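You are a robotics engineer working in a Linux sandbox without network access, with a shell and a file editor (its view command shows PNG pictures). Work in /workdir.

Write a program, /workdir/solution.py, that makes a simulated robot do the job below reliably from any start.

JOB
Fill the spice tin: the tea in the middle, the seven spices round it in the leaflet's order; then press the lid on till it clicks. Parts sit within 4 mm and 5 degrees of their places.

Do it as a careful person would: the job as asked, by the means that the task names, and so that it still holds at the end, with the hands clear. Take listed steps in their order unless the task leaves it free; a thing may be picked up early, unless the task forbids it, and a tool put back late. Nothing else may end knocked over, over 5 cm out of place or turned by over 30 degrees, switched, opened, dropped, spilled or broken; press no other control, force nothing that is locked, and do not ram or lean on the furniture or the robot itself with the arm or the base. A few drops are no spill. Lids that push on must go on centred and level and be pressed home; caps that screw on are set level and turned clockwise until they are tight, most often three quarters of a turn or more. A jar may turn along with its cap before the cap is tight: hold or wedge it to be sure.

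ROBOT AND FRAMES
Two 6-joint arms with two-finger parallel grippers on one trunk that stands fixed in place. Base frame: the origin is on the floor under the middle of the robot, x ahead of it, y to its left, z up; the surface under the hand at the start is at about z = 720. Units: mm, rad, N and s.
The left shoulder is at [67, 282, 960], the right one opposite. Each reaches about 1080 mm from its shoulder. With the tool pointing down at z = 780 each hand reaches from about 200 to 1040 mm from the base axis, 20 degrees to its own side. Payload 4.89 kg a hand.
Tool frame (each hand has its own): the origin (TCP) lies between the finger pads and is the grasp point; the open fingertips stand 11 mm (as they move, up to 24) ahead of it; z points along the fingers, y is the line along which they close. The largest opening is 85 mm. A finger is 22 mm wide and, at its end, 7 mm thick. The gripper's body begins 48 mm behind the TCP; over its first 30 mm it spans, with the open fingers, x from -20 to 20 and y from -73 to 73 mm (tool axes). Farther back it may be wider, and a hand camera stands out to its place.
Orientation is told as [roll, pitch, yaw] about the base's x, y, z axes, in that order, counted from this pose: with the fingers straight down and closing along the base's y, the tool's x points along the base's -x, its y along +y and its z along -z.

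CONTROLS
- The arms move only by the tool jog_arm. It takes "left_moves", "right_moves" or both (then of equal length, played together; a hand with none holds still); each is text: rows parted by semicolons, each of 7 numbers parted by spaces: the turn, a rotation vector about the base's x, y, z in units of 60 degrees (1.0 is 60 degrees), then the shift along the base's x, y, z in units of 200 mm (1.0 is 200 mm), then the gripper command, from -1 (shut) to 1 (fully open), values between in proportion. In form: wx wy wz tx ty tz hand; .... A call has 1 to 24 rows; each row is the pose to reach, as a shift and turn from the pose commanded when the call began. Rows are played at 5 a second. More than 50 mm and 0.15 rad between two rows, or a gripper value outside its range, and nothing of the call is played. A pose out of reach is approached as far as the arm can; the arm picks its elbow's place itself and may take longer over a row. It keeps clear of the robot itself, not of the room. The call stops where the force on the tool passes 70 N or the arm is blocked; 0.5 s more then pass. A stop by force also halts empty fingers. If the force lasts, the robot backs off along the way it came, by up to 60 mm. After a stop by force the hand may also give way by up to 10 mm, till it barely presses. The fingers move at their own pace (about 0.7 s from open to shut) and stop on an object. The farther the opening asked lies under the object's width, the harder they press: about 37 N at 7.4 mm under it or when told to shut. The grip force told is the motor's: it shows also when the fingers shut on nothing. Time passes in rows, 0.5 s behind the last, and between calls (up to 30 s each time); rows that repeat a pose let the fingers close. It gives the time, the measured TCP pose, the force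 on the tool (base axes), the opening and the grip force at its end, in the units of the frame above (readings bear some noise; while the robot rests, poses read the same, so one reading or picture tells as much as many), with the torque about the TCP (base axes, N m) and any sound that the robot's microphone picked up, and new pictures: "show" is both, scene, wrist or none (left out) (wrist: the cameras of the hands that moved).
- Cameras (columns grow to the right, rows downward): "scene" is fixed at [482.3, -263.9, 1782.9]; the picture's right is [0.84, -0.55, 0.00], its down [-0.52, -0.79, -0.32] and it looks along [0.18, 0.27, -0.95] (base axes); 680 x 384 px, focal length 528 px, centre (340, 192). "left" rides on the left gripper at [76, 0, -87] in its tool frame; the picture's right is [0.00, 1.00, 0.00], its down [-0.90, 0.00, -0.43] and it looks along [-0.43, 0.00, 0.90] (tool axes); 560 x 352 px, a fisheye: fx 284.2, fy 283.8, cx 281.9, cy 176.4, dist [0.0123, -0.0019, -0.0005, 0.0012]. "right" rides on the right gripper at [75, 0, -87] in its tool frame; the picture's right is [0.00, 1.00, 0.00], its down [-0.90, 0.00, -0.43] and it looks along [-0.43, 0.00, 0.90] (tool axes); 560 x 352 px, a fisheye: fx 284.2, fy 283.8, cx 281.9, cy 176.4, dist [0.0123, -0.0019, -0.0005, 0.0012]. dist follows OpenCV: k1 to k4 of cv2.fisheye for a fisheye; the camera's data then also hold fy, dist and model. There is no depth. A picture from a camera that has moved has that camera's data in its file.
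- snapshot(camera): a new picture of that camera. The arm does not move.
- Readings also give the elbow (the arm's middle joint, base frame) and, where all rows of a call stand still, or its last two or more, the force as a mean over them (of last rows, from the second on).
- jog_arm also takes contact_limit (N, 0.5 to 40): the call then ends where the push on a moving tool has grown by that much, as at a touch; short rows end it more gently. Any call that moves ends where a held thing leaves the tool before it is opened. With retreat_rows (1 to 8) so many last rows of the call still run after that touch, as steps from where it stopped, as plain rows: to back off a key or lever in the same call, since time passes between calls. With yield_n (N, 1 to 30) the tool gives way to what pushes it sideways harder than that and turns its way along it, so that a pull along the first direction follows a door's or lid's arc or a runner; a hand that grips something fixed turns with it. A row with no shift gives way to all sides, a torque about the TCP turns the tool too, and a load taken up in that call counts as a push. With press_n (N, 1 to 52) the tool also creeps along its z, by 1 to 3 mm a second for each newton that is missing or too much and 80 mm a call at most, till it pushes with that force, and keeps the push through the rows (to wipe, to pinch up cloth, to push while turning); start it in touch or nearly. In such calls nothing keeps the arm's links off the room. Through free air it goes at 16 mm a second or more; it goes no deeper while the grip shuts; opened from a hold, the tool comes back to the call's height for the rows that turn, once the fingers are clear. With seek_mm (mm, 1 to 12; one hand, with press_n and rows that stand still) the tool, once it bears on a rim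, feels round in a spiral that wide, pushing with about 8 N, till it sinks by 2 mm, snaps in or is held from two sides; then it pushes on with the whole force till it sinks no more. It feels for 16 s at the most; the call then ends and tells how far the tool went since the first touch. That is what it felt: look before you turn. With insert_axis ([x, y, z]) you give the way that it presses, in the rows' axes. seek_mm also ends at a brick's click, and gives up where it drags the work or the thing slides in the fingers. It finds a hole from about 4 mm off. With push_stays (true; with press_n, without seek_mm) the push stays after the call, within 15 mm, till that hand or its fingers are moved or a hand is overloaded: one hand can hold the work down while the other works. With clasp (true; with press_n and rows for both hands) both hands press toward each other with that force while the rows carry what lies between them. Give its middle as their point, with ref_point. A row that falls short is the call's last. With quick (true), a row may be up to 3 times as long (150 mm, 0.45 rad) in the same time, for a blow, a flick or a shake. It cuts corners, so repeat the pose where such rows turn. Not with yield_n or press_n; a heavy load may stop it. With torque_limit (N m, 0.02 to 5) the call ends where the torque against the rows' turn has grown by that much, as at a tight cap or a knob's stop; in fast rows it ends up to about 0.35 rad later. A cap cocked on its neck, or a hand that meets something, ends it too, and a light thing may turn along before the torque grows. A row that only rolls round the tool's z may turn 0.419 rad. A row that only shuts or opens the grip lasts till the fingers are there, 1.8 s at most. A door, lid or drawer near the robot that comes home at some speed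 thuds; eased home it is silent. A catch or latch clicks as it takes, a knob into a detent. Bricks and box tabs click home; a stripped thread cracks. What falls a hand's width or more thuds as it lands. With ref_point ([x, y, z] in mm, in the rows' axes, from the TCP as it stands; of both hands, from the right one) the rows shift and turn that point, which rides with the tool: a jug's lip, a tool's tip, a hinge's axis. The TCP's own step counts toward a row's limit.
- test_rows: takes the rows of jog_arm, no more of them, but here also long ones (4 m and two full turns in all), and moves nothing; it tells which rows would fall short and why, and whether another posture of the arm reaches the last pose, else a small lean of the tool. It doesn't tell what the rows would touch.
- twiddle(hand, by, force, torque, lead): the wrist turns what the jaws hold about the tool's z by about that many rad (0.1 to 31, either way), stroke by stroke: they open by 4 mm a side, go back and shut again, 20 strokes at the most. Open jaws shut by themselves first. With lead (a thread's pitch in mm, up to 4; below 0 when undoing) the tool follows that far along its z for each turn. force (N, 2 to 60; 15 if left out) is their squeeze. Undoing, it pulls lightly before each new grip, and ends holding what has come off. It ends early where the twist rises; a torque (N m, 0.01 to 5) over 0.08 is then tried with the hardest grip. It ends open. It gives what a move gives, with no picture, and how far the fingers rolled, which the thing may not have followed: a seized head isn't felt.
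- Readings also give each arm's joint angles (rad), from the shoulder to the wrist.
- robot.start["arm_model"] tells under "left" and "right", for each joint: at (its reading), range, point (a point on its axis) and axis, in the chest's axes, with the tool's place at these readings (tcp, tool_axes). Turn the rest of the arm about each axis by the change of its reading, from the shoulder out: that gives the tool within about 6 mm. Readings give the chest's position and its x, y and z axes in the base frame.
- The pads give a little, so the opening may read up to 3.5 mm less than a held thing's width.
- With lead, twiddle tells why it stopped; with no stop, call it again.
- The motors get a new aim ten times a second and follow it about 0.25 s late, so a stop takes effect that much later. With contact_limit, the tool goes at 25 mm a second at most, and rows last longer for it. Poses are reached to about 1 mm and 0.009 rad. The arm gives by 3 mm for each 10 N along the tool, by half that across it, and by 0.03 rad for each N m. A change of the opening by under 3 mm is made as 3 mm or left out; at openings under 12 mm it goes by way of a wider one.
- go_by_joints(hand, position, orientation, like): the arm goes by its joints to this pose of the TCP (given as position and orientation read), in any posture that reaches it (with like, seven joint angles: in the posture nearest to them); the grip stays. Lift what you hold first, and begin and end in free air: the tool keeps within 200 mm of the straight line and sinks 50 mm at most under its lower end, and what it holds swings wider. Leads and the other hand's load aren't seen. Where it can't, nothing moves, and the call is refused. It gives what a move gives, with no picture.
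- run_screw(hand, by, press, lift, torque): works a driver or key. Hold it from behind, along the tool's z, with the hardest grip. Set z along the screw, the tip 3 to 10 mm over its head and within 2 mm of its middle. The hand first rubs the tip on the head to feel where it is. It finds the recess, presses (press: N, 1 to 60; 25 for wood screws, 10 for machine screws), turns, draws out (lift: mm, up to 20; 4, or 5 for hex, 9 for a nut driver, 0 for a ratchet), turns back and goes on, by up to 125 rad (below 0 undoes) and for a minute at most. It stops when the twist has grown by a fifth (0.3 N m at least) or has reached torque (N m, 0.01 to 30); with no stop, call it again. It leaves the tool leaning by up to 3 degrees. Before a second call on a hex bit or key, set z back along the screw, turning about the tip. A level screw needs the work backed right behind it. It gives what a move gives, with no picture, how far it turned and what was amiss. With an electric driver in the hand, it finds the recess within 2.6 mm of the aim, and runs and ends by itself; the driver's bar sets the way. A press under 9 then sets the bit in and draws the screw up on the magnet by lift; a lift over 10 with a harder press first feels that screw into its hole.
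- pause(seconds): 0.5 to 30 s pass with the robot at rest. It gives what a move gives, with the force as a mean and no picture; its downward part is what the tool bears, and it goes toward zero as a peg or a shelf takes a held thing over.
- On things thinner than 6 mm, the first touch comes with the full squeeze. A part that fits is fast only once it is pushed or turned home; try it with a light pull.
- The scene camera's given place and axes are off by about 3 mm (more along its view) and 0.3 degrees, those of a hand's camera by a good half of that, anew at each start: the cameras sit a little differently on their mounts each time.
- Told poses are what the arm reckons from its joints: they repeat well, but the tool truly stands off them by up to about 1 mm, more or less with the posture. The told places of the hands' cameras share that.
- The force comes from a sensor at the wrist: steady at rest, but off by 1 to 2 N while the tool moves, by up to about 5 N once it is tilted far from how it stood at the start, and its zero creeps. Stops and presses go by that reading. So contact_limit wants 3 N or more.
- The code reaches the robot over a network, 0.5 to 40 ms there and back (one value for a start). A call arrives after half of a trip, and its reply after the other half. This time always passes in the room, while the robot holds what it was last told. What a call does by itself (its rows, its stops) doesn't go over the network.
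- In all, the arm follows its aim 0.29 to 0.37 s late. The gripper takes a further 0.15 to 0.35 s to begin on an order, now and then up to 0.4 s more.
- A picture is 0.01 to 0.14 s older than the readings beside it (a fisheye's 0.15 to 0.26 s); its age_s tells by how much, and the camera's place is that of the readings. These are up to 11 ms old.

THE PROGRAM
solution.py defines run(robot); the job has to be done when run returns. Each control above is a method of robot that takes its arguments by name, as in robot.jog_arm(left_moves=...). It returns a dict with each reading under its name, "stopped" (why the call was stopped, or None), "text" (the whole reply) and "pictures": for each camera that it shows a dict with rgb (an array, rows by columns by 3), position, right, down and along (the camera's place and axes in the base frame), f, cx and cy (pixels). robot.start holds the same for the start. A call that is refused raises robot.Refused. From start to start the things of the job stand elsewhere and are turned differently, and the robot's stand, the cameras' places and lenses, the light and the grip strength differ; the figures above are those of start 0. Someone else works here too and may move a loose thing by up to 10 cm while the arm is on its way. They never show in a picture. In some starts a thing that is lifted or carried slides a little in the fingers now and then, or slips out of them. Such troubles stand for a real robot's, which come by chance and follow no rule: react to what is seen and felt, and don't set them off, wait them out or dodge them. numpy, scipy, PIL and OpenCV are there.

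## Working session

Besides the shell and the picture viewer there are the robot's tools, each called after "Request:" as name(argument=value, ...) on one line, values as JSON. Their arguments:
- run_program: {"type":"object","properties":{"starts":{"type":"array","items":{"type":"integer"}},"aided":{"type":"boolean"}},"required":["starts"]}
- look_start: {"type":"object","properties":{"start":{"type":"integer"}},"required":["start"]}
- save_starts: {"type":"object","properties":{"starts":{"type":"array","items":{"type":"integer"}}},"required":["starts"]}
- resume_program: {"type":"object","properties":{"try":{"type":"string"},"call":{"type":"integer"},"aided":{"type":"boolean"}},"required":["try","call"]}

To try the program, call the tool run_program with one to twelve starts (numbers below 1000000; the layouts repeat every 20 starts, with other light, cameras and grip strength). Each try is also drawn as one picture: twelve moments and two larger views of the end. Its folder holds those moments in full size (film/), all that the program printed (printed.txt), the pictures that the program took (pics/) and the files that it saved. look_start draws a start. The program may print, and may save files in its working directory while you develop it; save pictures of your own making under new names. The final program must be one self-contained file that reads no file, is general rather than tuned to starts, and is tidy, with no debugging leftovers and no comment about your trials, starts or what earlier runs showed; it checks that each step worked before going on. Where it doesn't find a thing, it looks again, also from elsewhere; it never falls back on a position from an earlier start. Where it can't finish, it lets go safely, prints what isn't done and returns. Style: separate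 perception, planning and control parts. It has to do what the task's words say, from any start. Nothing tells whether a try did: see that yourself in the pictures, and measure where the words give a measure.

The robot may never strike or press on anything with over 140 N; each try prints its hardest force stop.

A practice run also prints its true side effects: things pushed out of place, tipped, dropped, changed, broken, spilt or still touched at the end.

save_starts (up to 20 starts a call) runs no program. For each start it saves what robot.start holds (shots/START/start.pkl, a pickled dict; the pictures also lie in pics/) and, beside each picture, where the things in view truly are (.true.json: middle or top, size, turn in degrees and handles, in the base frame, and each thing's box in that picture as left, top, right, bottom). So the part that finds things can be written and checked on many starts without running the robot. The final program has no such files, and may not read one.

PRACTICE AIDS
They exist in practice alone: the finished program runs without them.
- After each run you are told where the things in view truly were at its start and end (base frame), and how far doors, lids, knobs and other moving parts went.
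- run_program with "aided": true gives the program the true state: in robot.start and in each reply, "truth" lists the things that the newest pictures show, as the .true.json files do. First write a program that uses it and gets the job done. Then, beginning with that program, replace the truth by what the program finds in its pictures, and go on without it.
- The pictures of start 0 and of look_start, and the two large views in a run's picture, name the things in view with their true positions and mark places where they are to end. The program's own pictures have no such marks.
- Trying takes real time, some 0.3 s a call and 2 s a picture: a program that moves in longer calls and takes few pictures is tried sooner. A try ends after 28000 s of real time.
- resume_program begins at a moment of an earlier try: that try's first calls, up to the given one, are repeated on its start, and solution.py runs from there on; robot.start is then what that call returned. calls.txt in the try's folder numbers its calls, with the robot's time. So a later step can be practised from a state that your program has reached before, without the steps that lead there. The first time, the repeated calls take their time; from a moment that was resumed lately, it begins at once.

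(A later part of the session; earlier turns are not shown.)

```bash
cd /workdir && ls && cat src/0_head.py && cat src/1_perception.py
```

```text
__pycache__
dev
pics
runs
shots
solution.py
src
start0
"""Fill the spice tin in the leaflet's order and press its lid on.

The right hand does the work with its own camera; the left one keeps out of the way.
Lengths are in mm and angles in rad, in the robot's base frame.
"""
from dataclasses import dataclass, field, replace

import cv2
import numpy as np
from scipy.ndimage import gaussian_filter1d, maximum_filter
from scipy.optimize import least_squares, linear_sum_assignment
from scipy.signal import fftconvolve
from scipy.spatial.transform import Rotation

# ======================================================================================
# The parts and the gripper
# ======================================================================================

UP = np.array([0.0, 0.0, 1.0])
TABLE_Z = 720.0


@dataclass(frozen=True)
class Shape:
    """A round part, known by the circles on its top face."""
    edges: tuple   # (radius, how it looks going outward: "ridge", "rise" or "fall")
    top: float     # usual height of that face above the table
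    height: float  # of that face above the part's foot
    radius: float  # of the part's outside


SPICE_POT = Shape(((22.8, "ridge"),), 44.0, 38.0, 23.5)
TEA_POT = Shape(((28.3, "ridge"),), 44.0, 38.0, 29.0)
TIN = Shape(((83.7, "ridge"),), 46.0, 46.0, 84.5)
LID = Shape(((76.0, "rise"), (88.0, "fall")), 18.0, 12.0, 88.0)

COLOURS = {
    "turmeric": (205, 152, 42), "cardamom": (118, 145, 68), "saffron": (168, 48, 42),
    "ginger": (215, 200, 158), "pepper": (48, 46, 45), "rose": (198, 118, 146),
    "cinnamon": (178, 101, 55), "tea": (88, 65, 54),
}
SPICES = [name for name in COLOURS if name != "tea"]
SHAPES = {**{name: SPICE_POT for name in SPICES}, "tea": TEA_POT, "tin": TIN, "lid": LID}

TIN_INNER_RADIUS = 82.0
TIN_RIM_OVER_POTS = 4.0
RING_RADIUS = 56.5
KNOB_WIDTH = 27.6
KNOB_MIDDLE = 17.5   # above the lid's face
KNOB_TOP = 25.0
LID_OVER_RIM = 3.0   # the shut lid's face above the tin's rim

FULL_OPENING = 85.0
FINGER_HALF_WIDTH = 11.0
FINGER_THICKNESS = 7.0


def tip_ahead(opening):
    """How far the fingertips stand ahead of the TCP; they swing back as they open."""
    return float(np.interp(opening, [0, 26, 47, 58, 72, 85], [24, 24, 21.5, 19.6, 15.8, 11]))


def unit(v):
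    return np.asarray(v, float) / np.linalg.norm(v)


def direction(angle):
    """Level unit vector(s) at this angle from the base's x."""
    return np.stack([np.cos(angle), np.sin(angle), np.zeros_like(angle)], -1)


def bearing(v):
    return float(np.arctan2(v[1], v[0]))


def wrap(angle):
    return (angle + np.pi) % (2 * np.pi) - np.pi


def apart(a, b):
    """Level distance between two points."""
    return float(np.hypot(a[0] - b[0], a[1] - b[1]))


def at_height(point, z):
    return np.array([point[0], point[1], z], float)


def turn(rotvec):
    return Rotation.from_rotvec(rotvec).as_matrix()


# ======================================================================================
# Perception
# ======================================================================================

class View:
    """A fisheye picture of the hand camera, with the pose of the tool that took it."""

    def __init__(self, picture, tcp, tool, opening, mount=np.zeros(6)):
        self.rgb = np.ascontiguousarray(picture["rgb"][..., :3]).astype(np.float32)
        self.focal = np.array([picture["f"], picture["fy"]], float)
        self.middle = np.array([picture["cx"], picture["cy"]], float)
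        self.dist = np.asarray(picture["dist"], float)
        left, _, right = np.linalg.svd([picture["right"], picture["down"], picture["along"]])
        self.told = np.asarray(picture["position"], float), left @ right
        self.origin, self.axes = self.mounted(mount)
        self.tcp, self.tool = tcp, tool
        self.free = np.zeros(self.rgb.shape[:2], np.uint8)
        self.free[3:-3, 3:-3] = 1
        self._hide_gripper(opening)

    def mounted(self, mount):
        """The camera's origin and axes (rows), given the error of its mount."""
        origin, axes = self.told
        return origin + mount[:3] @ axes, turn(mount[3:]).T @ axes

    def _stretch(self, angle):
        return 1 + np.polyval([*self.dist[::-1], 0], angle ** 2)

    def project(self, points):
        local = (np.asarray(points, float) - self.origin) @ self.axes.T
        off_axis = np.hypot(local[..., 0], local[..., 1]) + 1e-9
        angle = np.arctan2(off_axis, local[..., 2])
        scale = angle * self._stretch(np.minimum(angle, 1.5)) / off_axis
        return self.middle + self.focal * local[..., :2] * scale[..., None]

    def rays(self, pixels):
        """Unit rays through the pixels, in the camera's axes."""
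        flat = (np.asarray(pixels, float) - self.middle) / self.focal
        bent = np.linalg.norm(flat, axis=-1) + 1e-9
        angle = bent
        for _ in range(5):
            angle = bent / self._stretch(angle)
        return np.concatenate([flat * (np.sin(angle) / bent)[..., None],
                               np.cos(angle)[..., None]], -1)

    def sample(self, points):
        """Colours at a grid of points, and whether each is in free sight."""
        where = self.project(points).astype(np.float32)
        colours = cv2.remap(self.rgb, where, None, cv2.INTER_CUBIC,
                            borderMode=cv2.BORDER_REPLICATE)
        return colours.clip(0, 255), cv2.remap(self.free, where, None, cv2.INTER_NEAREST) > 0

    def pixel_size(self, point):
        return float(np.linalg.norm(point - self.origin) / self.focal[0])

    def hide(self, points):
        """Mark the picture as blocked by the convex body with these corners."""
        hull = cv2.convexHull(np.round(self.project(points)).astype(np.int32))
        cv2.fillConvexPoly(self.free, hull, 0)
        cv2.polylines(self.free, [hull], True, 0, 5)

    def _hide_gripper(self, opening):
        tip, half = tip_ahead(opening), opening / 2
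        # Each body is a list of cross-sections: (z, inner y, outer y, half of the x width).
        pad = [(tip, half, half + 8, 11.5), (tip - 38, half, half + 13, 11.5)]
        link = [(tip - 30, half + 4, half + 14, 14), (tip - 42, half - 2, half + 34, 19),
                (-62, 5, 73, 20)]
        for body in (pad, link):
            for side in (-1, 1):
                corners = [(sign * x, side * y, z) for z, inner, outer, x in body
                           for y in (inner, outer) for sign in (-1, 1)]
                self.hide(self.tcp + np.array(corners) @ self.tool.T)
        palm = [(x, y, z) for x in (-20, 20) for y in (-40, 0, 40) for z in (-48, -70)]
        self.hide(self.tcp + np.array(palm, float) @ self.tool.T)


@dataclass
class Circle:
    """Where a round part's top face is, and the evidence for it."""
    shape: Shape
    centre: np.ndarray
    normal: np.ndarray = field(default_factory=UP.copy)
    support: float = 0.0        # share of the outline in sight that was found
    seen: float = 0.0           # share of the whole outline that was found
    rays: np.ndarray = None     # to the outline's points, in the camera's axes
    radii: np.ndarray = None    # of the edges that those points lie on
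    colour: np.ndarray = None

    @property
    def tilt(self):
        return float(np.arccos(np.clip(self.normal[2], -1, 1)))

    @property
    def foot(self):
        return self.centre - self.shape.height * self.normal

    def spokes(self, count):
        """Unit vectors all round, in the face's plane."""
        first = unit(np.cross([0.0, 1.0, 0.0], self.normal))
        angles = np.linspace(0, 2 * np.pi, count, endpoint=False)[:, None]
        return np.cos(angles) * first + np.sin(angles) * np.cross(self.normal, first)

    def corners(self):
        rim = self.shape.radius * self.spokes(24)
        return np.vstack([self.centre + rim, self.foot + rim])


SPOKES = 96
STEPS_PER_PIXEL = 4
EDGE_FLOOR = 0.12
EDGE_FULL = 0.6
SPOT_FLOOR = 0.35
COLOUR_LIMIT = 0.07


def edge_strength(view, circle, reach):
    """How much each edge shows along every spoke, at offsets up to reach from its radius."""
    step = view.pixel_size(circle.centre) / STEPS_PER_PIXEL
    blur, margin = 1.1 * STEPS_PER_PIXEL, 4 * STEPS_PER_PIXEL
    count = int(np.ceil(reach / step)) + margin
    offsets = step * np.arange(-count, count + 1)
    spokes = circle.spokes(SPOKES)
    strengths, in_sight = [], []
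    for radius, look in circle.shape.edges:
        colours, free = view.sample(circle.centre + spokes[:, None] * (radius + offsets)[:, None])
        whiteness = np.sqrt(colours.min(-1))
        order, gain = {"ridge": (2, -blur ** 2), "rise": (1, blur), "fall": (1, -blur)}[look]
        strength = gain * gaussian_filter1d(whiteness, blur, axis=1, order=order)
        strengths.append((strength * free)[:, margin:-margin])
        in_sight.append(free[:, count])
    return np.vstack(strengths), np.concatenate(in_sight), offsets[margin:-margin]


def best_shift(view, circle, reach):
    """Slide the circle in its plane to where its edges show best."""
    pixel = view.pixel_size(circle.centre)
    swell = pixel * np.arange(-2, 2.1, 0.5)
    strength, _, offsets = edge_strength(view, circle, 1.5 * reach + 3 * pixel)
    strength = np.tanh(strength / EDGE_FULL)
    spokes = circle.spokes(SPOKES)
    count = int(np.ceil(reach / (0.7 * pixel)))
    grid = np.linspace(-reach, reach, 2 * count + 1)
    shifts = (grid[:, None, None] * spokes[0] + grid[:, None] * spokes[SPOKES // 4]).reshape(-1, 3)
    rows = np.arange(0, len(strength), 2)
    outward = shifts @ spokes[rows % SPOKES].T
    across = ((shifts ** 2).sum(1)[:, None] - outward ** 2) / (2 * circle.shape.radius)
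    wanted = (outward - across)[:, None] + swell[:, None]
    columns = np.rint((wanted - offsets[0]) / (offsets[1] - offsets[0])).astype(int)
    score = strength[rows, columns.clip(0, len(offsets) - 1)].sum(-1) - np.abs(swell) / pixel
    return replace(circle, centre=circle.centre + shifts[score.max(1).argmax()])


def edge_points(view, circle, window):
    """Rays to the edge points within a window (pixels) of the circle, with their radii."""
    strength, in_sight, offsets = edge_strength(view, circle,
                                                window * view.pixel_size(circle.centre))
    rows = np.arange(len(strength))
    peak = strength[:, 1:-1].argmax(1) + 1
    before, top, after = (strength[rows, peak + k] for k in (-1, 0, 1))
    found = in_sight & (top > EDGE_FLOOR) & (top >= before) & (top >= after)
    fine = 0.5 * (before - after) / np.minimum(before - 2 * top + after, -1e-9)
    offset = offsets[peak] + fine.clip(-0.5, 0.5) * (offsets[1] - offsets[0])
    radii = np.repeat([radius for radius, _ in circle.shape.edges], SPOKES)
    points = circle.centre + circle.spokes(SPOKES)[rows % SPOKES] * (radii + offset)[:, None]
    return view.rays(view.project(points[found])), radii[found], int(in_sight.sum())


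def radial_error(origin, rays, radii, centre, normal):
    """How far outside their radii the rays meet the plane of a circle."""
    hits = origin + rays * (((centre - origin) @ normal) / (rays @ normal))[:, None]
    return np.linalg.norm(hits - centre, axis=1) - radii


def trace(view, guess, reach=6.0, z_slack=5.0, tilt_slack=0.0, least_seen=0.4):
    """Fit the part's outline near the guess; None if it is not there.

    The slacks say how far its height and its tilt may differ from the guess.
    """
    pixel = view.pixel_size(guess.centre)
    circle = best_shift(view, guess, reach)
    sideways = guess.spokes(4)[:2]
    noise = 0.35 * pixel
    weights = 5 * noise / np.array([z_slack, tilt_slack, tilt_slack]).clip(1e-4)

    def pose(x):
        return x[:3], unit(guess.normal + x[3:] @ sideways)

    x = np.r_[circle.centre, 0.0, 0.0]
    for window in (3.5, 2.0, 1.5):
        rays, radii, in_sight = edge_points(view, circle, window)
        if len(rays) < 12:
            return None

        def errors(x):
            misfit = radial_error(view.origin, rays @ view.axes, radii, *pose(x))
            softened = np.sign(misfit) * noise * np.sqrt(np.log1p((misfit / noise) ** 2))
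            return np.r_[softened, weights * [x[2] - guess.centre[2], x[3], x[4]]]

        x = least_squares(errors, x, x_scale=[1, 1, 1, 0.02, 0.02], max_nfev=30, ftol=1e-4).x
        circle = Circle(guess.shape, *pose(x))
    good = np.abs(radial_error(view.origin, rays @ view.axes, radii, *pose(x))) < 0.7 * pixel
    circle = replace(circle, support=good.sum() / in_sight, rays=rays[good], radii=radii[good],
                     seen=good.sum() / (SPOKES * len(guess.shape.edges)))
    if circle.support < 0.6 or circle.seen < least_seen:
        return None
    return replace(circle, colour=inside_colour(view, circle))


def inside_colour(view, circle):
    """The colour of what a pot holds, or of what lies within another part's outline."""
    rings = circle.shape.radius * np.linspace(0.1, 0.6, 6)[:, None, None]
    colours, free = view.sample(circle.centre - 2 * circle.normal + rings * circle.spokes(24))
    return np.median(colours[free] if free.sum() > 20 else colours.reshape(-1, 3), axis=0)


def colour_features(rgb):
    """Two chroma values and, counting for less, the brightness."""
    root = np.sqrt(np.asarray(rgb, float) + 8)
    share = root / root.sum(-1, keepdims=True)
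    return np.stack([share[..., 0] - share[..., 1], share[..., 1] - share[..., 2],
                     0.15 * np.log(root.sum(-1))], -1)


def colour_gap(rgb, name):
    """How far colours lie from the named pot's, at the exposure that suits them best."""
    exposed = np.minimum(255, np.outer([0.75, 1.0, 1.3, 1.55], COLOURS[name]))
    gaps = colour_features(rgb)[..., None, :] - colour_features(exposed)
    return np.linalg.norm(gaps, axis=-1).min(-1)


def colour_name(rgb, names):
    """Which of these pots the colour belongs to, if any."""
    name = min(names, key=lambda other: colour_gap(rgb, other))
    return name if colour_gap(rgb, name) < COLOUR_LIMIT else None


def has_colour_of(rgb, name):
    return name not in COLOURS or colour_name(rgb, SPICES if name in SPICES else [name]) == name


def round_spots(view, shape, z):
    """Scores and centres, at height z, round which the picture's edges run as the shape's do."""
    cell, half = max(1.0, 1.2 * view.pixel_size(at_height(view.origin, z))), 280
    steps = cell * np.arange(-half, half + 1)
    points = at_height(view.tcp, z) + np.stack(
        np.broadcast_arrays(steps[None], steps[:, None], 0.0), -1)
    colours, free = view.sample(points)
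    free &= np.linalg.norm(points - view.origin, axis=-1) < 2.0 * (view.origin[2] - z)
    image = cv2.GaussianBlur(np.sqrt(colours), (0, 0), 0.8)
    dx, dy = (cv2.Sobel(image, cv2.CV_32F, *order, scale=1 / 8) for order in ((1, 0), (0, 1)))
    slope = dx + 1j * dy
    doubled, power = (slope ** 2).sum(-1), (np.abs(slope) ** 2).sum(-1)
    grain = free * doubled / (cv2.GaussianBlur(power, (0, 0), 1.0) + 0.03)
    size = int(shape.radius / cell) + 5
    around = np.arange(-size, size + 1)[None] + 1j * np.arange(-size, size + 1)[:, None]
    ring = sum(np.exp(-0.5 * ((np.abs(around) - radius / cell) / 1.3) ** 2)
               for radius, _ in shape.edges)
    ring /= ring.sum()
    score = fftconvolve(grain, ring * np.exp(-2j * np.angle(around)), "same").real
    score /= np.maximum(fftconvolve(free.astype(float), ring, "same"), 0.7)
    peaks = (score == maximum_filter(score, size)) & (score > SPOT_FLOOR)
    return list(zip(score[peaks], points[peaks]))


def sightings(view, names, table_z):
    """Rough places where the named parts may stand: (score, name, centre), the best first."""
    found = []
    for shape in {SHAPES[name] for name in names}:
        for score, centre in round_spots(view, shape, table_z + shape.top):
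            colour = inside_colour(view, Circle(shape, centre))
            found += [(score, name, centre) for name in names
                      if SHAPES[name] is shape and has_colour_of(colour, name)]
    return sorted(found, key=lambda sighting: -sighting[0])


def recognise(view, name, guess, **slacks):
    """The named part's outline near the guess, if it is there and has the right colour."""
    circle = trace(view, guess, **slacks)
    return circle if circle and has_colour_of(circle.colour, name) else None


def fit_mount(observations):
    """Find how the camera sits on the hand from pots that it saw from several sides.

    Takes (view, name, circle) triples; returns the mount's error (shift and turn in the
    camera's axes), the height of the pots' rims and the typical misfit.
    """
    names = sorted({name for _, name, _ in observations})
    places = [np.median([c.centre[:2] for _, n, c in observations if n == name], axis=0)
              for name in names]
    rim_z = np.median([circle.centre[2] for _, _, circle in observations])
    spread = np.array([3.0, 3.0, 3.0, 0.006, 0.006, 0.006])

    def errors(x):
        misfits = []
        for view, name, circle in observations:
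            origin, axes = view.mounted(x[:6])
            centre = np.r_[x[8:].reshape(-1, 2)[names.index(name)], x[6]]
            misfits.append(radial_error(origin, circle.rays[::3] @ axes,
                                        circle.radii[::3] + x[7], centre, UP))
        return np.concatenate(misfits + [0.3 * x[:6] / spread])

    fit = least_squares(errors, np.r_[np.zeros(6), rim_z, 0.0, np.ravel(places)],
                        loss="soft_l1", f_scale=0.3, x_scale="jac")
    return fit.x[:6], fit.x[6], float(np.median(np.abs(fit.fun)))


def colour_discs(view):
    """Round patches of the pots' colours: (name, ray to the middle, angular radius)."""
    smooth = cv2.medianBlur(view.rgb.astype(np.uint8), 3)
    gaps = np.stack([colour_gap(smooth, name) for name in COLOURS])
    discs = []
    for index, name in enumerate(COLOURS):
        mask = (gaps.argmin(0) == index) & (gaps[index] < COLOUR_LIMIT) & (view.free > 0)
        mask = cv2.morphologyEx(mask.astype(np.uint8), cv2.MORPH_CLOSE, np.ones((3, 3)))
        mask = cv2.morphologyEx(mask, cv2.MORPH_OPEN, np.ones((3, 3)))
        for outline in cv2.findContours(mask, cv2.RETR_LIST, cv2.CHAIN_APPROX_NONE)[0]:
            hull = cv2.convexHull(outline)
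            moments = cv2.moments(hull)
            area = moments["m00"]
            if 120 < area < 8000 and 4 * np.pi * area / cv2.arcLength(hull, True) ** 2 > 0.88:
                middle = np.array([moments["m10"], moments["m01"]]) / area
                discs.append((name, view.rays(middle) @ view.axes,
                              np.sqrt(area / np.pi) / view.focal[0]))
    return discs


def read_diagram(view):
    """Rays to the middles of the leaflet's eight discs, by name; None if it is not in view."""
    discs = colour_discs(view)
    pitch = 2 * np.pi / len(SPICES)
    for _, axis, size in (disc for disc in discs if disc[0] == "tea"):
        first = unit(np.cross(view.axes[1], axis))
        frame = np.array([first, np.cross(axis, first), axis])
        ring = np.array([(frame @ ray)[:2] / (ray @ axis) for name, ray, radius in discs
                         if name != "tea" and 0.55 * size < radius < 1.15 * size
                         and 1.4 * size < np.linalg.norm(ray - axis) < 2.7 * size])
        if len(ring) < 4:
            continue
        angles = np.arctan2(ring[:, 1], ring[:, 0])
        phase = np.angle(np.exp(1j * len(SPICES) * angles).sum()) / len(SPICES)
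        slots = np.rint((angles - phase) / pitch)
        if len(set(slots % len(SPICES))) < 4:
            continue
        warp, _ = cv2.findHomography(np.vstack([direction(slots * pitch)[:, :2], [0, 0]]),
                                     np.vstack([ring, [0, 0]]))
        if warp is None:
            continue

        def rays(flat):
            seen = np.concatenate([flat[..., :2], np.ones_like(flat[..., :1])], -1) @ warp.T
            seen = (seen / seen[..., 2:]) @ frame
            return seen / np.linalg.norm(seen, axis=-1, keepdims=True)

        middles = direction(pitch * np.arange(len(SPICES)))
        patch = 0.27 * direction(np.linspace(0, 2 * np.pi, 24, endpoint=False))
        colours, free = view.sample(view.origin + 100 * rays(middles[:, None] + patch))
        gaps = np.stack([colour_gap(np.median(colours, axis=1), name) for name in SPICES])
        spices, slots = linear_sum_assignment(gaps)
        if free.mean(1).min() > 0.6 and gaps[spices, slots].max() < 1.5 * COLOUR_LIMIT:
            return {"tea": rays(np.zeros(3)),
                    **{SPICES[i]: rays(middles[k]) for i, k in zip(spices, slots)}}
    return None


def lay_out_diagram(first, second):
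    """Where the spices belong, from two (view, rays) readings of the leaflet.

    The diagram is located in space and tipped flat. Returns each spice's bearing from the
    tea and the way that a reader of the leaflet faces, or None if the readings disagree.
    """
    (view_a, rays_a), (view_b, rays_b) = first, second
    points = {}
    for name in rays_a:
        pair = np.column_stack([rays_a[name], -rays_b[name]])
        along = np.linalg.lstsq(pair, view_b.origin - view_a.origin, rcond=None)[0]
        ends = view_a.origin + along[0] * rays_a[name], view_b.origin + along[1] * rays_b[name]
        if np.linalg.norm(ends[0] - ends[1]) > 6 or along.min() < 0:
            return None
        points[name] = np.mean(ends, axis=0)
    middle = np.mean(list(points.values()), axis=0)
    spokes = np.array([points[name] for name in SPICES]) - middle
    normal = np.linalg.svd(spokes)[2][2]
    normal *= np.sign(normal @ (view_a.origin - middle))
    flat = Rotation.align_vectors(UP, normal)[0].apply(spokes)
    angles = np.arctan2(flat[:, 1], flat[:, 0])
    pitch = 2 * np.pi / len(SPICES)
    phase = np.angle(np.exp(1j * len(SPICES) * angles).sum()) / len(SPICES)
    even = phase + pitch * np.rint((angles - phase) / pitch)
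    if np.abs(even - angles).max() > 0.25 * pitch:
        return None
    return dict(zip(SPICES, even)), bearing(-normal)
```

```bash
cd /workdir && cat src/2_planning.py src/3_control.py
```

```text
# ======================================================================================
# Planning
# ======================================================================================

FINGERS_DOWN = np.diag([-1.0, 1.0, -1.0])
LEANS = np.radians(np.arange(0, 55, 2.5))
SWINGS = np.radians(sorted(np.arange(-110, 111, 5), key=abs))

SPICE_DEPTH = 10.0   # how far the fingers reach down a pot's wall
TEA_DEPTH = 22.0
APPROACH_PLAY = 18.0
RELEASE_PLAY = 6.0
CARRY_GAP = 14.0     # between a carried part's foot and the tin's rim


@dataclass(frozen=True)
class Pose:
    """A pose of the tool. The camera looks along the heading; the fingers lean that way."""
    position: np.ndarray
    heading: float
    lean: float = 0.0

    @property
    def axes(self):
        return turn(self.heading * UP) @ turn([0, -self.lean, 0]) @ FINGERS_DOWN

    def at(self, z):
        return replace(self, position=at_height(self.position, z))

    def raised(self, rise):
        return replace(self, position=self.position + rise * UP)

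    def toward(self, other, share):
        return Pose(self.position + share * (other.position - self.position),
                    self.heading + share * (other.heading - self.heading),
                    self.lean + share * (other.lean - self.lean))


@dataclass(frozen=True)
class Hold:
    """How a part lies in the fingers."""
    shape: Shape
    offset: np.ndarray  # the centre of its face, in the tool's frame
    lean: float         # the tool's lean at which it is upright
    width: float

    @classmethod
    def planned(cls, shape, lean, depth):
        """Pots are taken by their top `depth`, the lid by its knob."""
        up = Pose(np.zeros(3), 0.0, lean).axes.T @ UP
        if shape is LID:
            pad = tip_ahead(KNOB_WIDTH) - 9.0
            return cls(shape, pad * UP - KNOB_MIDDLE * up, lean, KNOB_WIDTH)
        width = 2 * shape.radius
        return cls(shape, tip_ahead(width) * UP + depth * up, lean, width)

    def pose_for(self, centre, heading):
        """The tool's pose that has the part upright, its face at this centre."""
        axes = Pose(centre, heading, self.lean).axes
        return Pose(centre - axes @ self.offset, heading, self.lean)

    def circle_in(self, view):
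        up = Pose(np.zeros(3), 0.0, self.lean).axes.T @ UP
        return Circle(self.shape, view.tcp + view.tool @ self.offset, view.tool @ up)

    def as_seen(self, view, circle):
        up = view.tool.T @ circle.normal
        return replace(self, offset=view.tool.T @ (circle.centre - view.tcp),
                       lean=float(np.arctan2(-up[0], -up[2])))


class Reach:
    """Which poses an arm attains with its elbow still bent, from the robot's arm model."""
    SPARE = 15.0

    def __init__(self, start, side):
        model, chest = start["arm_model"][side], np.array(start["chest axes"])
        points = start["chest position"] + np.array(model["point"] + [model["tcp"]]) @ chest
        axes = np.array(model["axis"]) @ chest
        across = axes[1]
        wrist = points[6] + axes[6] * ((points[5] - points[6]) @ axes[6])

        def length(a, b):
            return np.linalg.norm(np.cross(b - a, across))

        self.base = at_height(points[0], points[1][2])
        self.span = length(points[1], points[3]) + length(points[3], points[4]) - self.SPARE
        self.link = length(points[4], wrist)
        self.sidestep = (wrist - self.base) @ across
        self.tool = np.linalg.norm(points[7] - wrist)

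    def attains(self, pose):
        fingers = pose.axes[:, 2]
        wrist = pose.position - self.tool * fingers - self.base
        out = np.hypot(wrist[0], wrist[1])
        if out < 2 * abs(self.sidestep):
            return False
        azimuth = bearing(wrist) - np.arcsin(self.sidestep / out)
        end = wrist - self.link * unit(np.cross(fingers, direction(azimuth + np.pi / 2)))
        return bool(np.hypot(end @ direction(azimuth), end[2]) < self.span
                    and abs(pose.heading - azimuth) < np.radians(155))

    def outward(self, point):
        return bearing(point - self.base)

    def viewpoint(self, point, height, heading, ahead=0.0):
        """A pose with the TCP over (and `ahead` of) the point, or else as near as can be."""
        for back in np.arange(0.0, 500.0, 10.0):
            position = (point + height * UP + ahead * direction(heading)
                        - back * direction(self.outward(point)))
            pose = Pose(position, heading, min(0.5, 0.6 * back / (height + 87)))
            if self.attains(pose):
                return pose
        return None


def finger_ends(hold, heading, play):
    """Points on the ends of both fingers, from the part's centre, as they open by play."""
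    half = hold.width / 2
    across = np.linspace(-FINGER_HALF_WIDTH, FINGER_HALF_WIDTH, 9)
    outward = np.linspace(half, half + play / 2 + FINGER_THICKNESS, 5)
    points = np.array([(x, side * y, tip_ahead(hold.width))
                       for x in across for y in outward for side in (-1, 1)])
    return (points - hold.offset) @ Pose(np.zeros(3), heading, hold.lean).axes.T


def headroom(ends, others, margin):
    """How much higher the finger ends must be to stay above the other parts."""
    rise = 0.0
    for other in others:
        out = np.hypot(*(ends - other.centre)[:, :2].T)
        over = out < other.shape.radius + margin
        if other.shape is TIN:
            over &= out > TIN_INNER_RADIUS - margin
        if over.any():
            rise = max(rise, other.centre[2] + 1.5 - ends[over, 2].min())
    return rise


@dataclass(frozen=True)
class Release:
    """Where to let a part go: the tool's pose, and how far the part then has to sink."""
    pose: Pose
    sink: float
    cost: float


def plan_release(reach, hold, seat, others, facing):
    """The heading at which the held part gets nearest to its seat; None if out of reach."""
    best = None
    for swing in SWINGS:
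        heading = facing + swing
        ends = seat + finger_ends(hold, heading, RELEASE_PLAY)
        sink = 0.0 if hold.shape is LID else headroom(ends, others, 2.5)
        cost = sink + 1.0 * abs(swing)
        pose = hold.pose_for(seat + sink * UP, heading)
        if (best is None or cost < best.cost) and reach.attains(pose) and reach.attains(
                pose.raised(hold.shape.height + CARRY_GAP + TIN_RIM_OVER_POTS - sink)):
            best = Release(pose, sink, cost)
    return best


@dataclass(frozen=True)
class Grasp:
    hold: Hold
    pose: Pose
    opening: float


def plan_grasp(reach, part, others, facing, hold):
    """A way to take the part in this hold with the fingers clear of the others, or None."""
    for play, margin in ((APPROACH_PLAY, 3.0), (10.0, 2.0), (5.0, 0.5)):
        for swing in SWINGS:
            heading = facing + swing
            pose = hold.pose_for(part.centre, heading)
            ends = part.centre + finger_ends(hold, heading, play)
            if (reach.attains(pose) and reach.attains(pose.raised(65.0))
                    and (part.shape is LID or headroom(ends, others, margin) == 0)):
                return Grasp(hold, pose, hold.width + play)
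    return None


def plan_transfer(reach, part, seat, others, facing):
    """The grasp, of one lean for taking and setting down, that seats the part most gently."""
    deepest = TEA_DEPTH if part.shape is TEA_POT else SPICE_DEPTH
    for depth in (deepest, 0.7 * deepest, 4.0):
        best, least = None, np.inf
        for lean in LEANS:
            if 8.0 * lean >= least:
                break
            hold = Hold.planned(part.shape, lean, depth)
            release = plan_release(reach, hold, seat, others, facing)
            if release and release.cost + 8.0 * lean < least:
                grasp = plan_grasp(reach, part, others, facing, hold)
                if grasp:
                    best, least = grasp, release.cost + 8.0 * lean
        if best:
            return best
    return None


def clearance(centres, radius, tin, pots):
    """The least gap between pots at these centres and the tin's wall or the pots in it."""
    gaps = [TIN_INNER_RADIUS - radius - np.hypot(*(centres - tin.centre)[..., :2].T)]
    gaps += [np.hypot(*(centres - pot.centre)[..., :2].T) - radius - pot.shape.radius
             for pot in pots]
    return np.min(gaps, axis=0)


def roomiest(seat, radius, tin, pots):
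    """The point near the seat that keeps best clear of the wall and the other pots."""
    steps = np.arange(-2.5, 2.6, 0.25)
    shifts = np.array([(x, y, 0.0) for x in steps for y in steps])
    gaps = np.minimum(clearance(seat + shifts, radius, tin, pots), 1.8)
    return seat + shifts[np.argmax(gaps - 0.15 * np.linalg.norm(shifts, axis=1))]


# ======================================================================================
# Control
# ======================================================================================

class Setback(Exception):
    """A step did not work; it may be tried again."""


class Hand:
    """One arm with its gripper. Keeps track of the commanded pose that rows count from."""
    ROWS_PER_CALL = 18

    def __init__(self, robot, side):
        self.robot, self.side, self.reply = robot, side, robot.start
        self.command = FULL_OPENING
        self.mount = np.zeros(6)
        self.aim = self.position, self.axes
        self.pose = self.measured_pose(0.0)

    def read(self, name):
        return self.reply[f"{self.side}_{name}"]

    @property
    def position(self):
        return np.array(self.read("position"), float)

    @property
    def axes(self):
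        return Rotation.from_euler("xyz", self.read("orientation")).as_matrix() @ FINGERS_DOWN

    @property
    def opening(self):
        return float(self.read("width"))

    @property
    def upward_force(self):
        return float(self.reply.get(f"{self.side}_mean force", self.read("ft_force"))[2])

    @property
    def heard(self):
        return str(self.reply.get("heard") or "")

    def measured_pose(self, near_heading):
        axes = self.axes
        heading = near_heading + wrap(bearing(axes[:, 1]) - np.pi / 2 - near_heading)
        return Pose(self.position, heading,
                    float(np.arctan2(axes[:, 2] @ direction(heading), -axes[2, 2])))

    def move(self, target, opening=None, step=45.0, rest=0, touch=None, look=False,
             loaded=False):
        """Go straight to the target. Returns False if a touch of `touch` N ended the move.

        `loaded` tells that the tool is meant to fall short, as it does when pressing.
        """
        if opening is not None:
            self.command = opening
        start = self.pose
        count = int(np.ceil(max(
            1, np.linalg.norm(target.position - start.position) / step,
            (abs(target.heading - start.heading) + abs(target.lean - start.lean)) / 0.13)))
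        path = [start.toward(target, k / count) for k in range(1, count + 1)] + [target] * rest
        while path:
            rows, path = path[:self.ROWS_PER_CALL], path[self.ROWS_PER_CALL:]
            options = {"contact_limit": touch} if touch else {}
            if look and not path:
                options["show"] = "wrist"
            self._play(rows, options)
            stopped = self.reply["stopped"]
            if stopped:
                self._settle_on(start, target)
                if touch and "as much as was asked" in stopped:
                    return False
                raise Setback(f"the arm was stopped ({stopped.split(';')[0]})")
            if not loaded:
                self._trim_aim(settled=not path)
        return True

    def grip(self, opening):
        self.move(self.pose, opening, rest=2, loaded=True)

    def look(self, target=None, opening=None, step=45.0):
        """Go there, come to rest and take a picture."""
        self.move(target or self.pose, opening, step, rest=2, look=True)
        return View(self.reply["pictures"][self.side], self.position, self.axes, self.opening,
                    self.mount)

    def _play(self, poses, options):
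        position, axes = self.aim
        grip = 2 * self.command / FULL_OPENING - 1
        rows = [[*Rotation.from_matrix(pose.axes @ axes.T).as_rotvec() / np.radians(60),
                 *(pose.position - position) / 200, grip] for pose in poses]
        text = "; ".join(" ".join(f"{value:.5f}" for value in row) for row in rows)
        self.reply = self.robot.jog_arm(**{f"{self.side}_moves": text}, **options)
        self.pose, self.aim = poses[-1], (poses[-1].position, poses[-1].axes)

    def _lag(self):
        position, axes = self.aim
        return self.position - position, Rotation.from_matrix(self.axes @ axes.T).as_rotvec()

    def _adopt_reading(self):
        self.pose, self.aim = self.measured_pose(self.pose.heading), (self.position, self.axes)

    def _settle_on(self, start, target):
        """After a stop, the commanded pose lies on the path, as far along as the tool got."""
        way = target.position - start.position
        share = (self.position - start.position) @ way / max(way @ way, 1e-6)
        self.pose = start.toward(target, share)
        self.aim = self.pose.position, self.pose.axes
        shift, twist = self._lag()
        if np.linalg.norm(shift) > 2.5 or np.linalg.norm(twist) > 0.02:
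            self._adopt_reading()

    def _trim_aim(self, settled):
        """The joints stick a little, so each reading corrects the tracked aim only in part."""
        shift, twist = self._lag()
        if np.linalg.norm(shift) > 12 or np.linalg.norm(twist) > 0.08:
            self._adopt_reading()
            raise Setback("the arm fell short of its aim")
        if settled:
            position, axes = self.aim
            self.aim = position + 0.2 * shift, turn(0.2 * twist) @ axes
```

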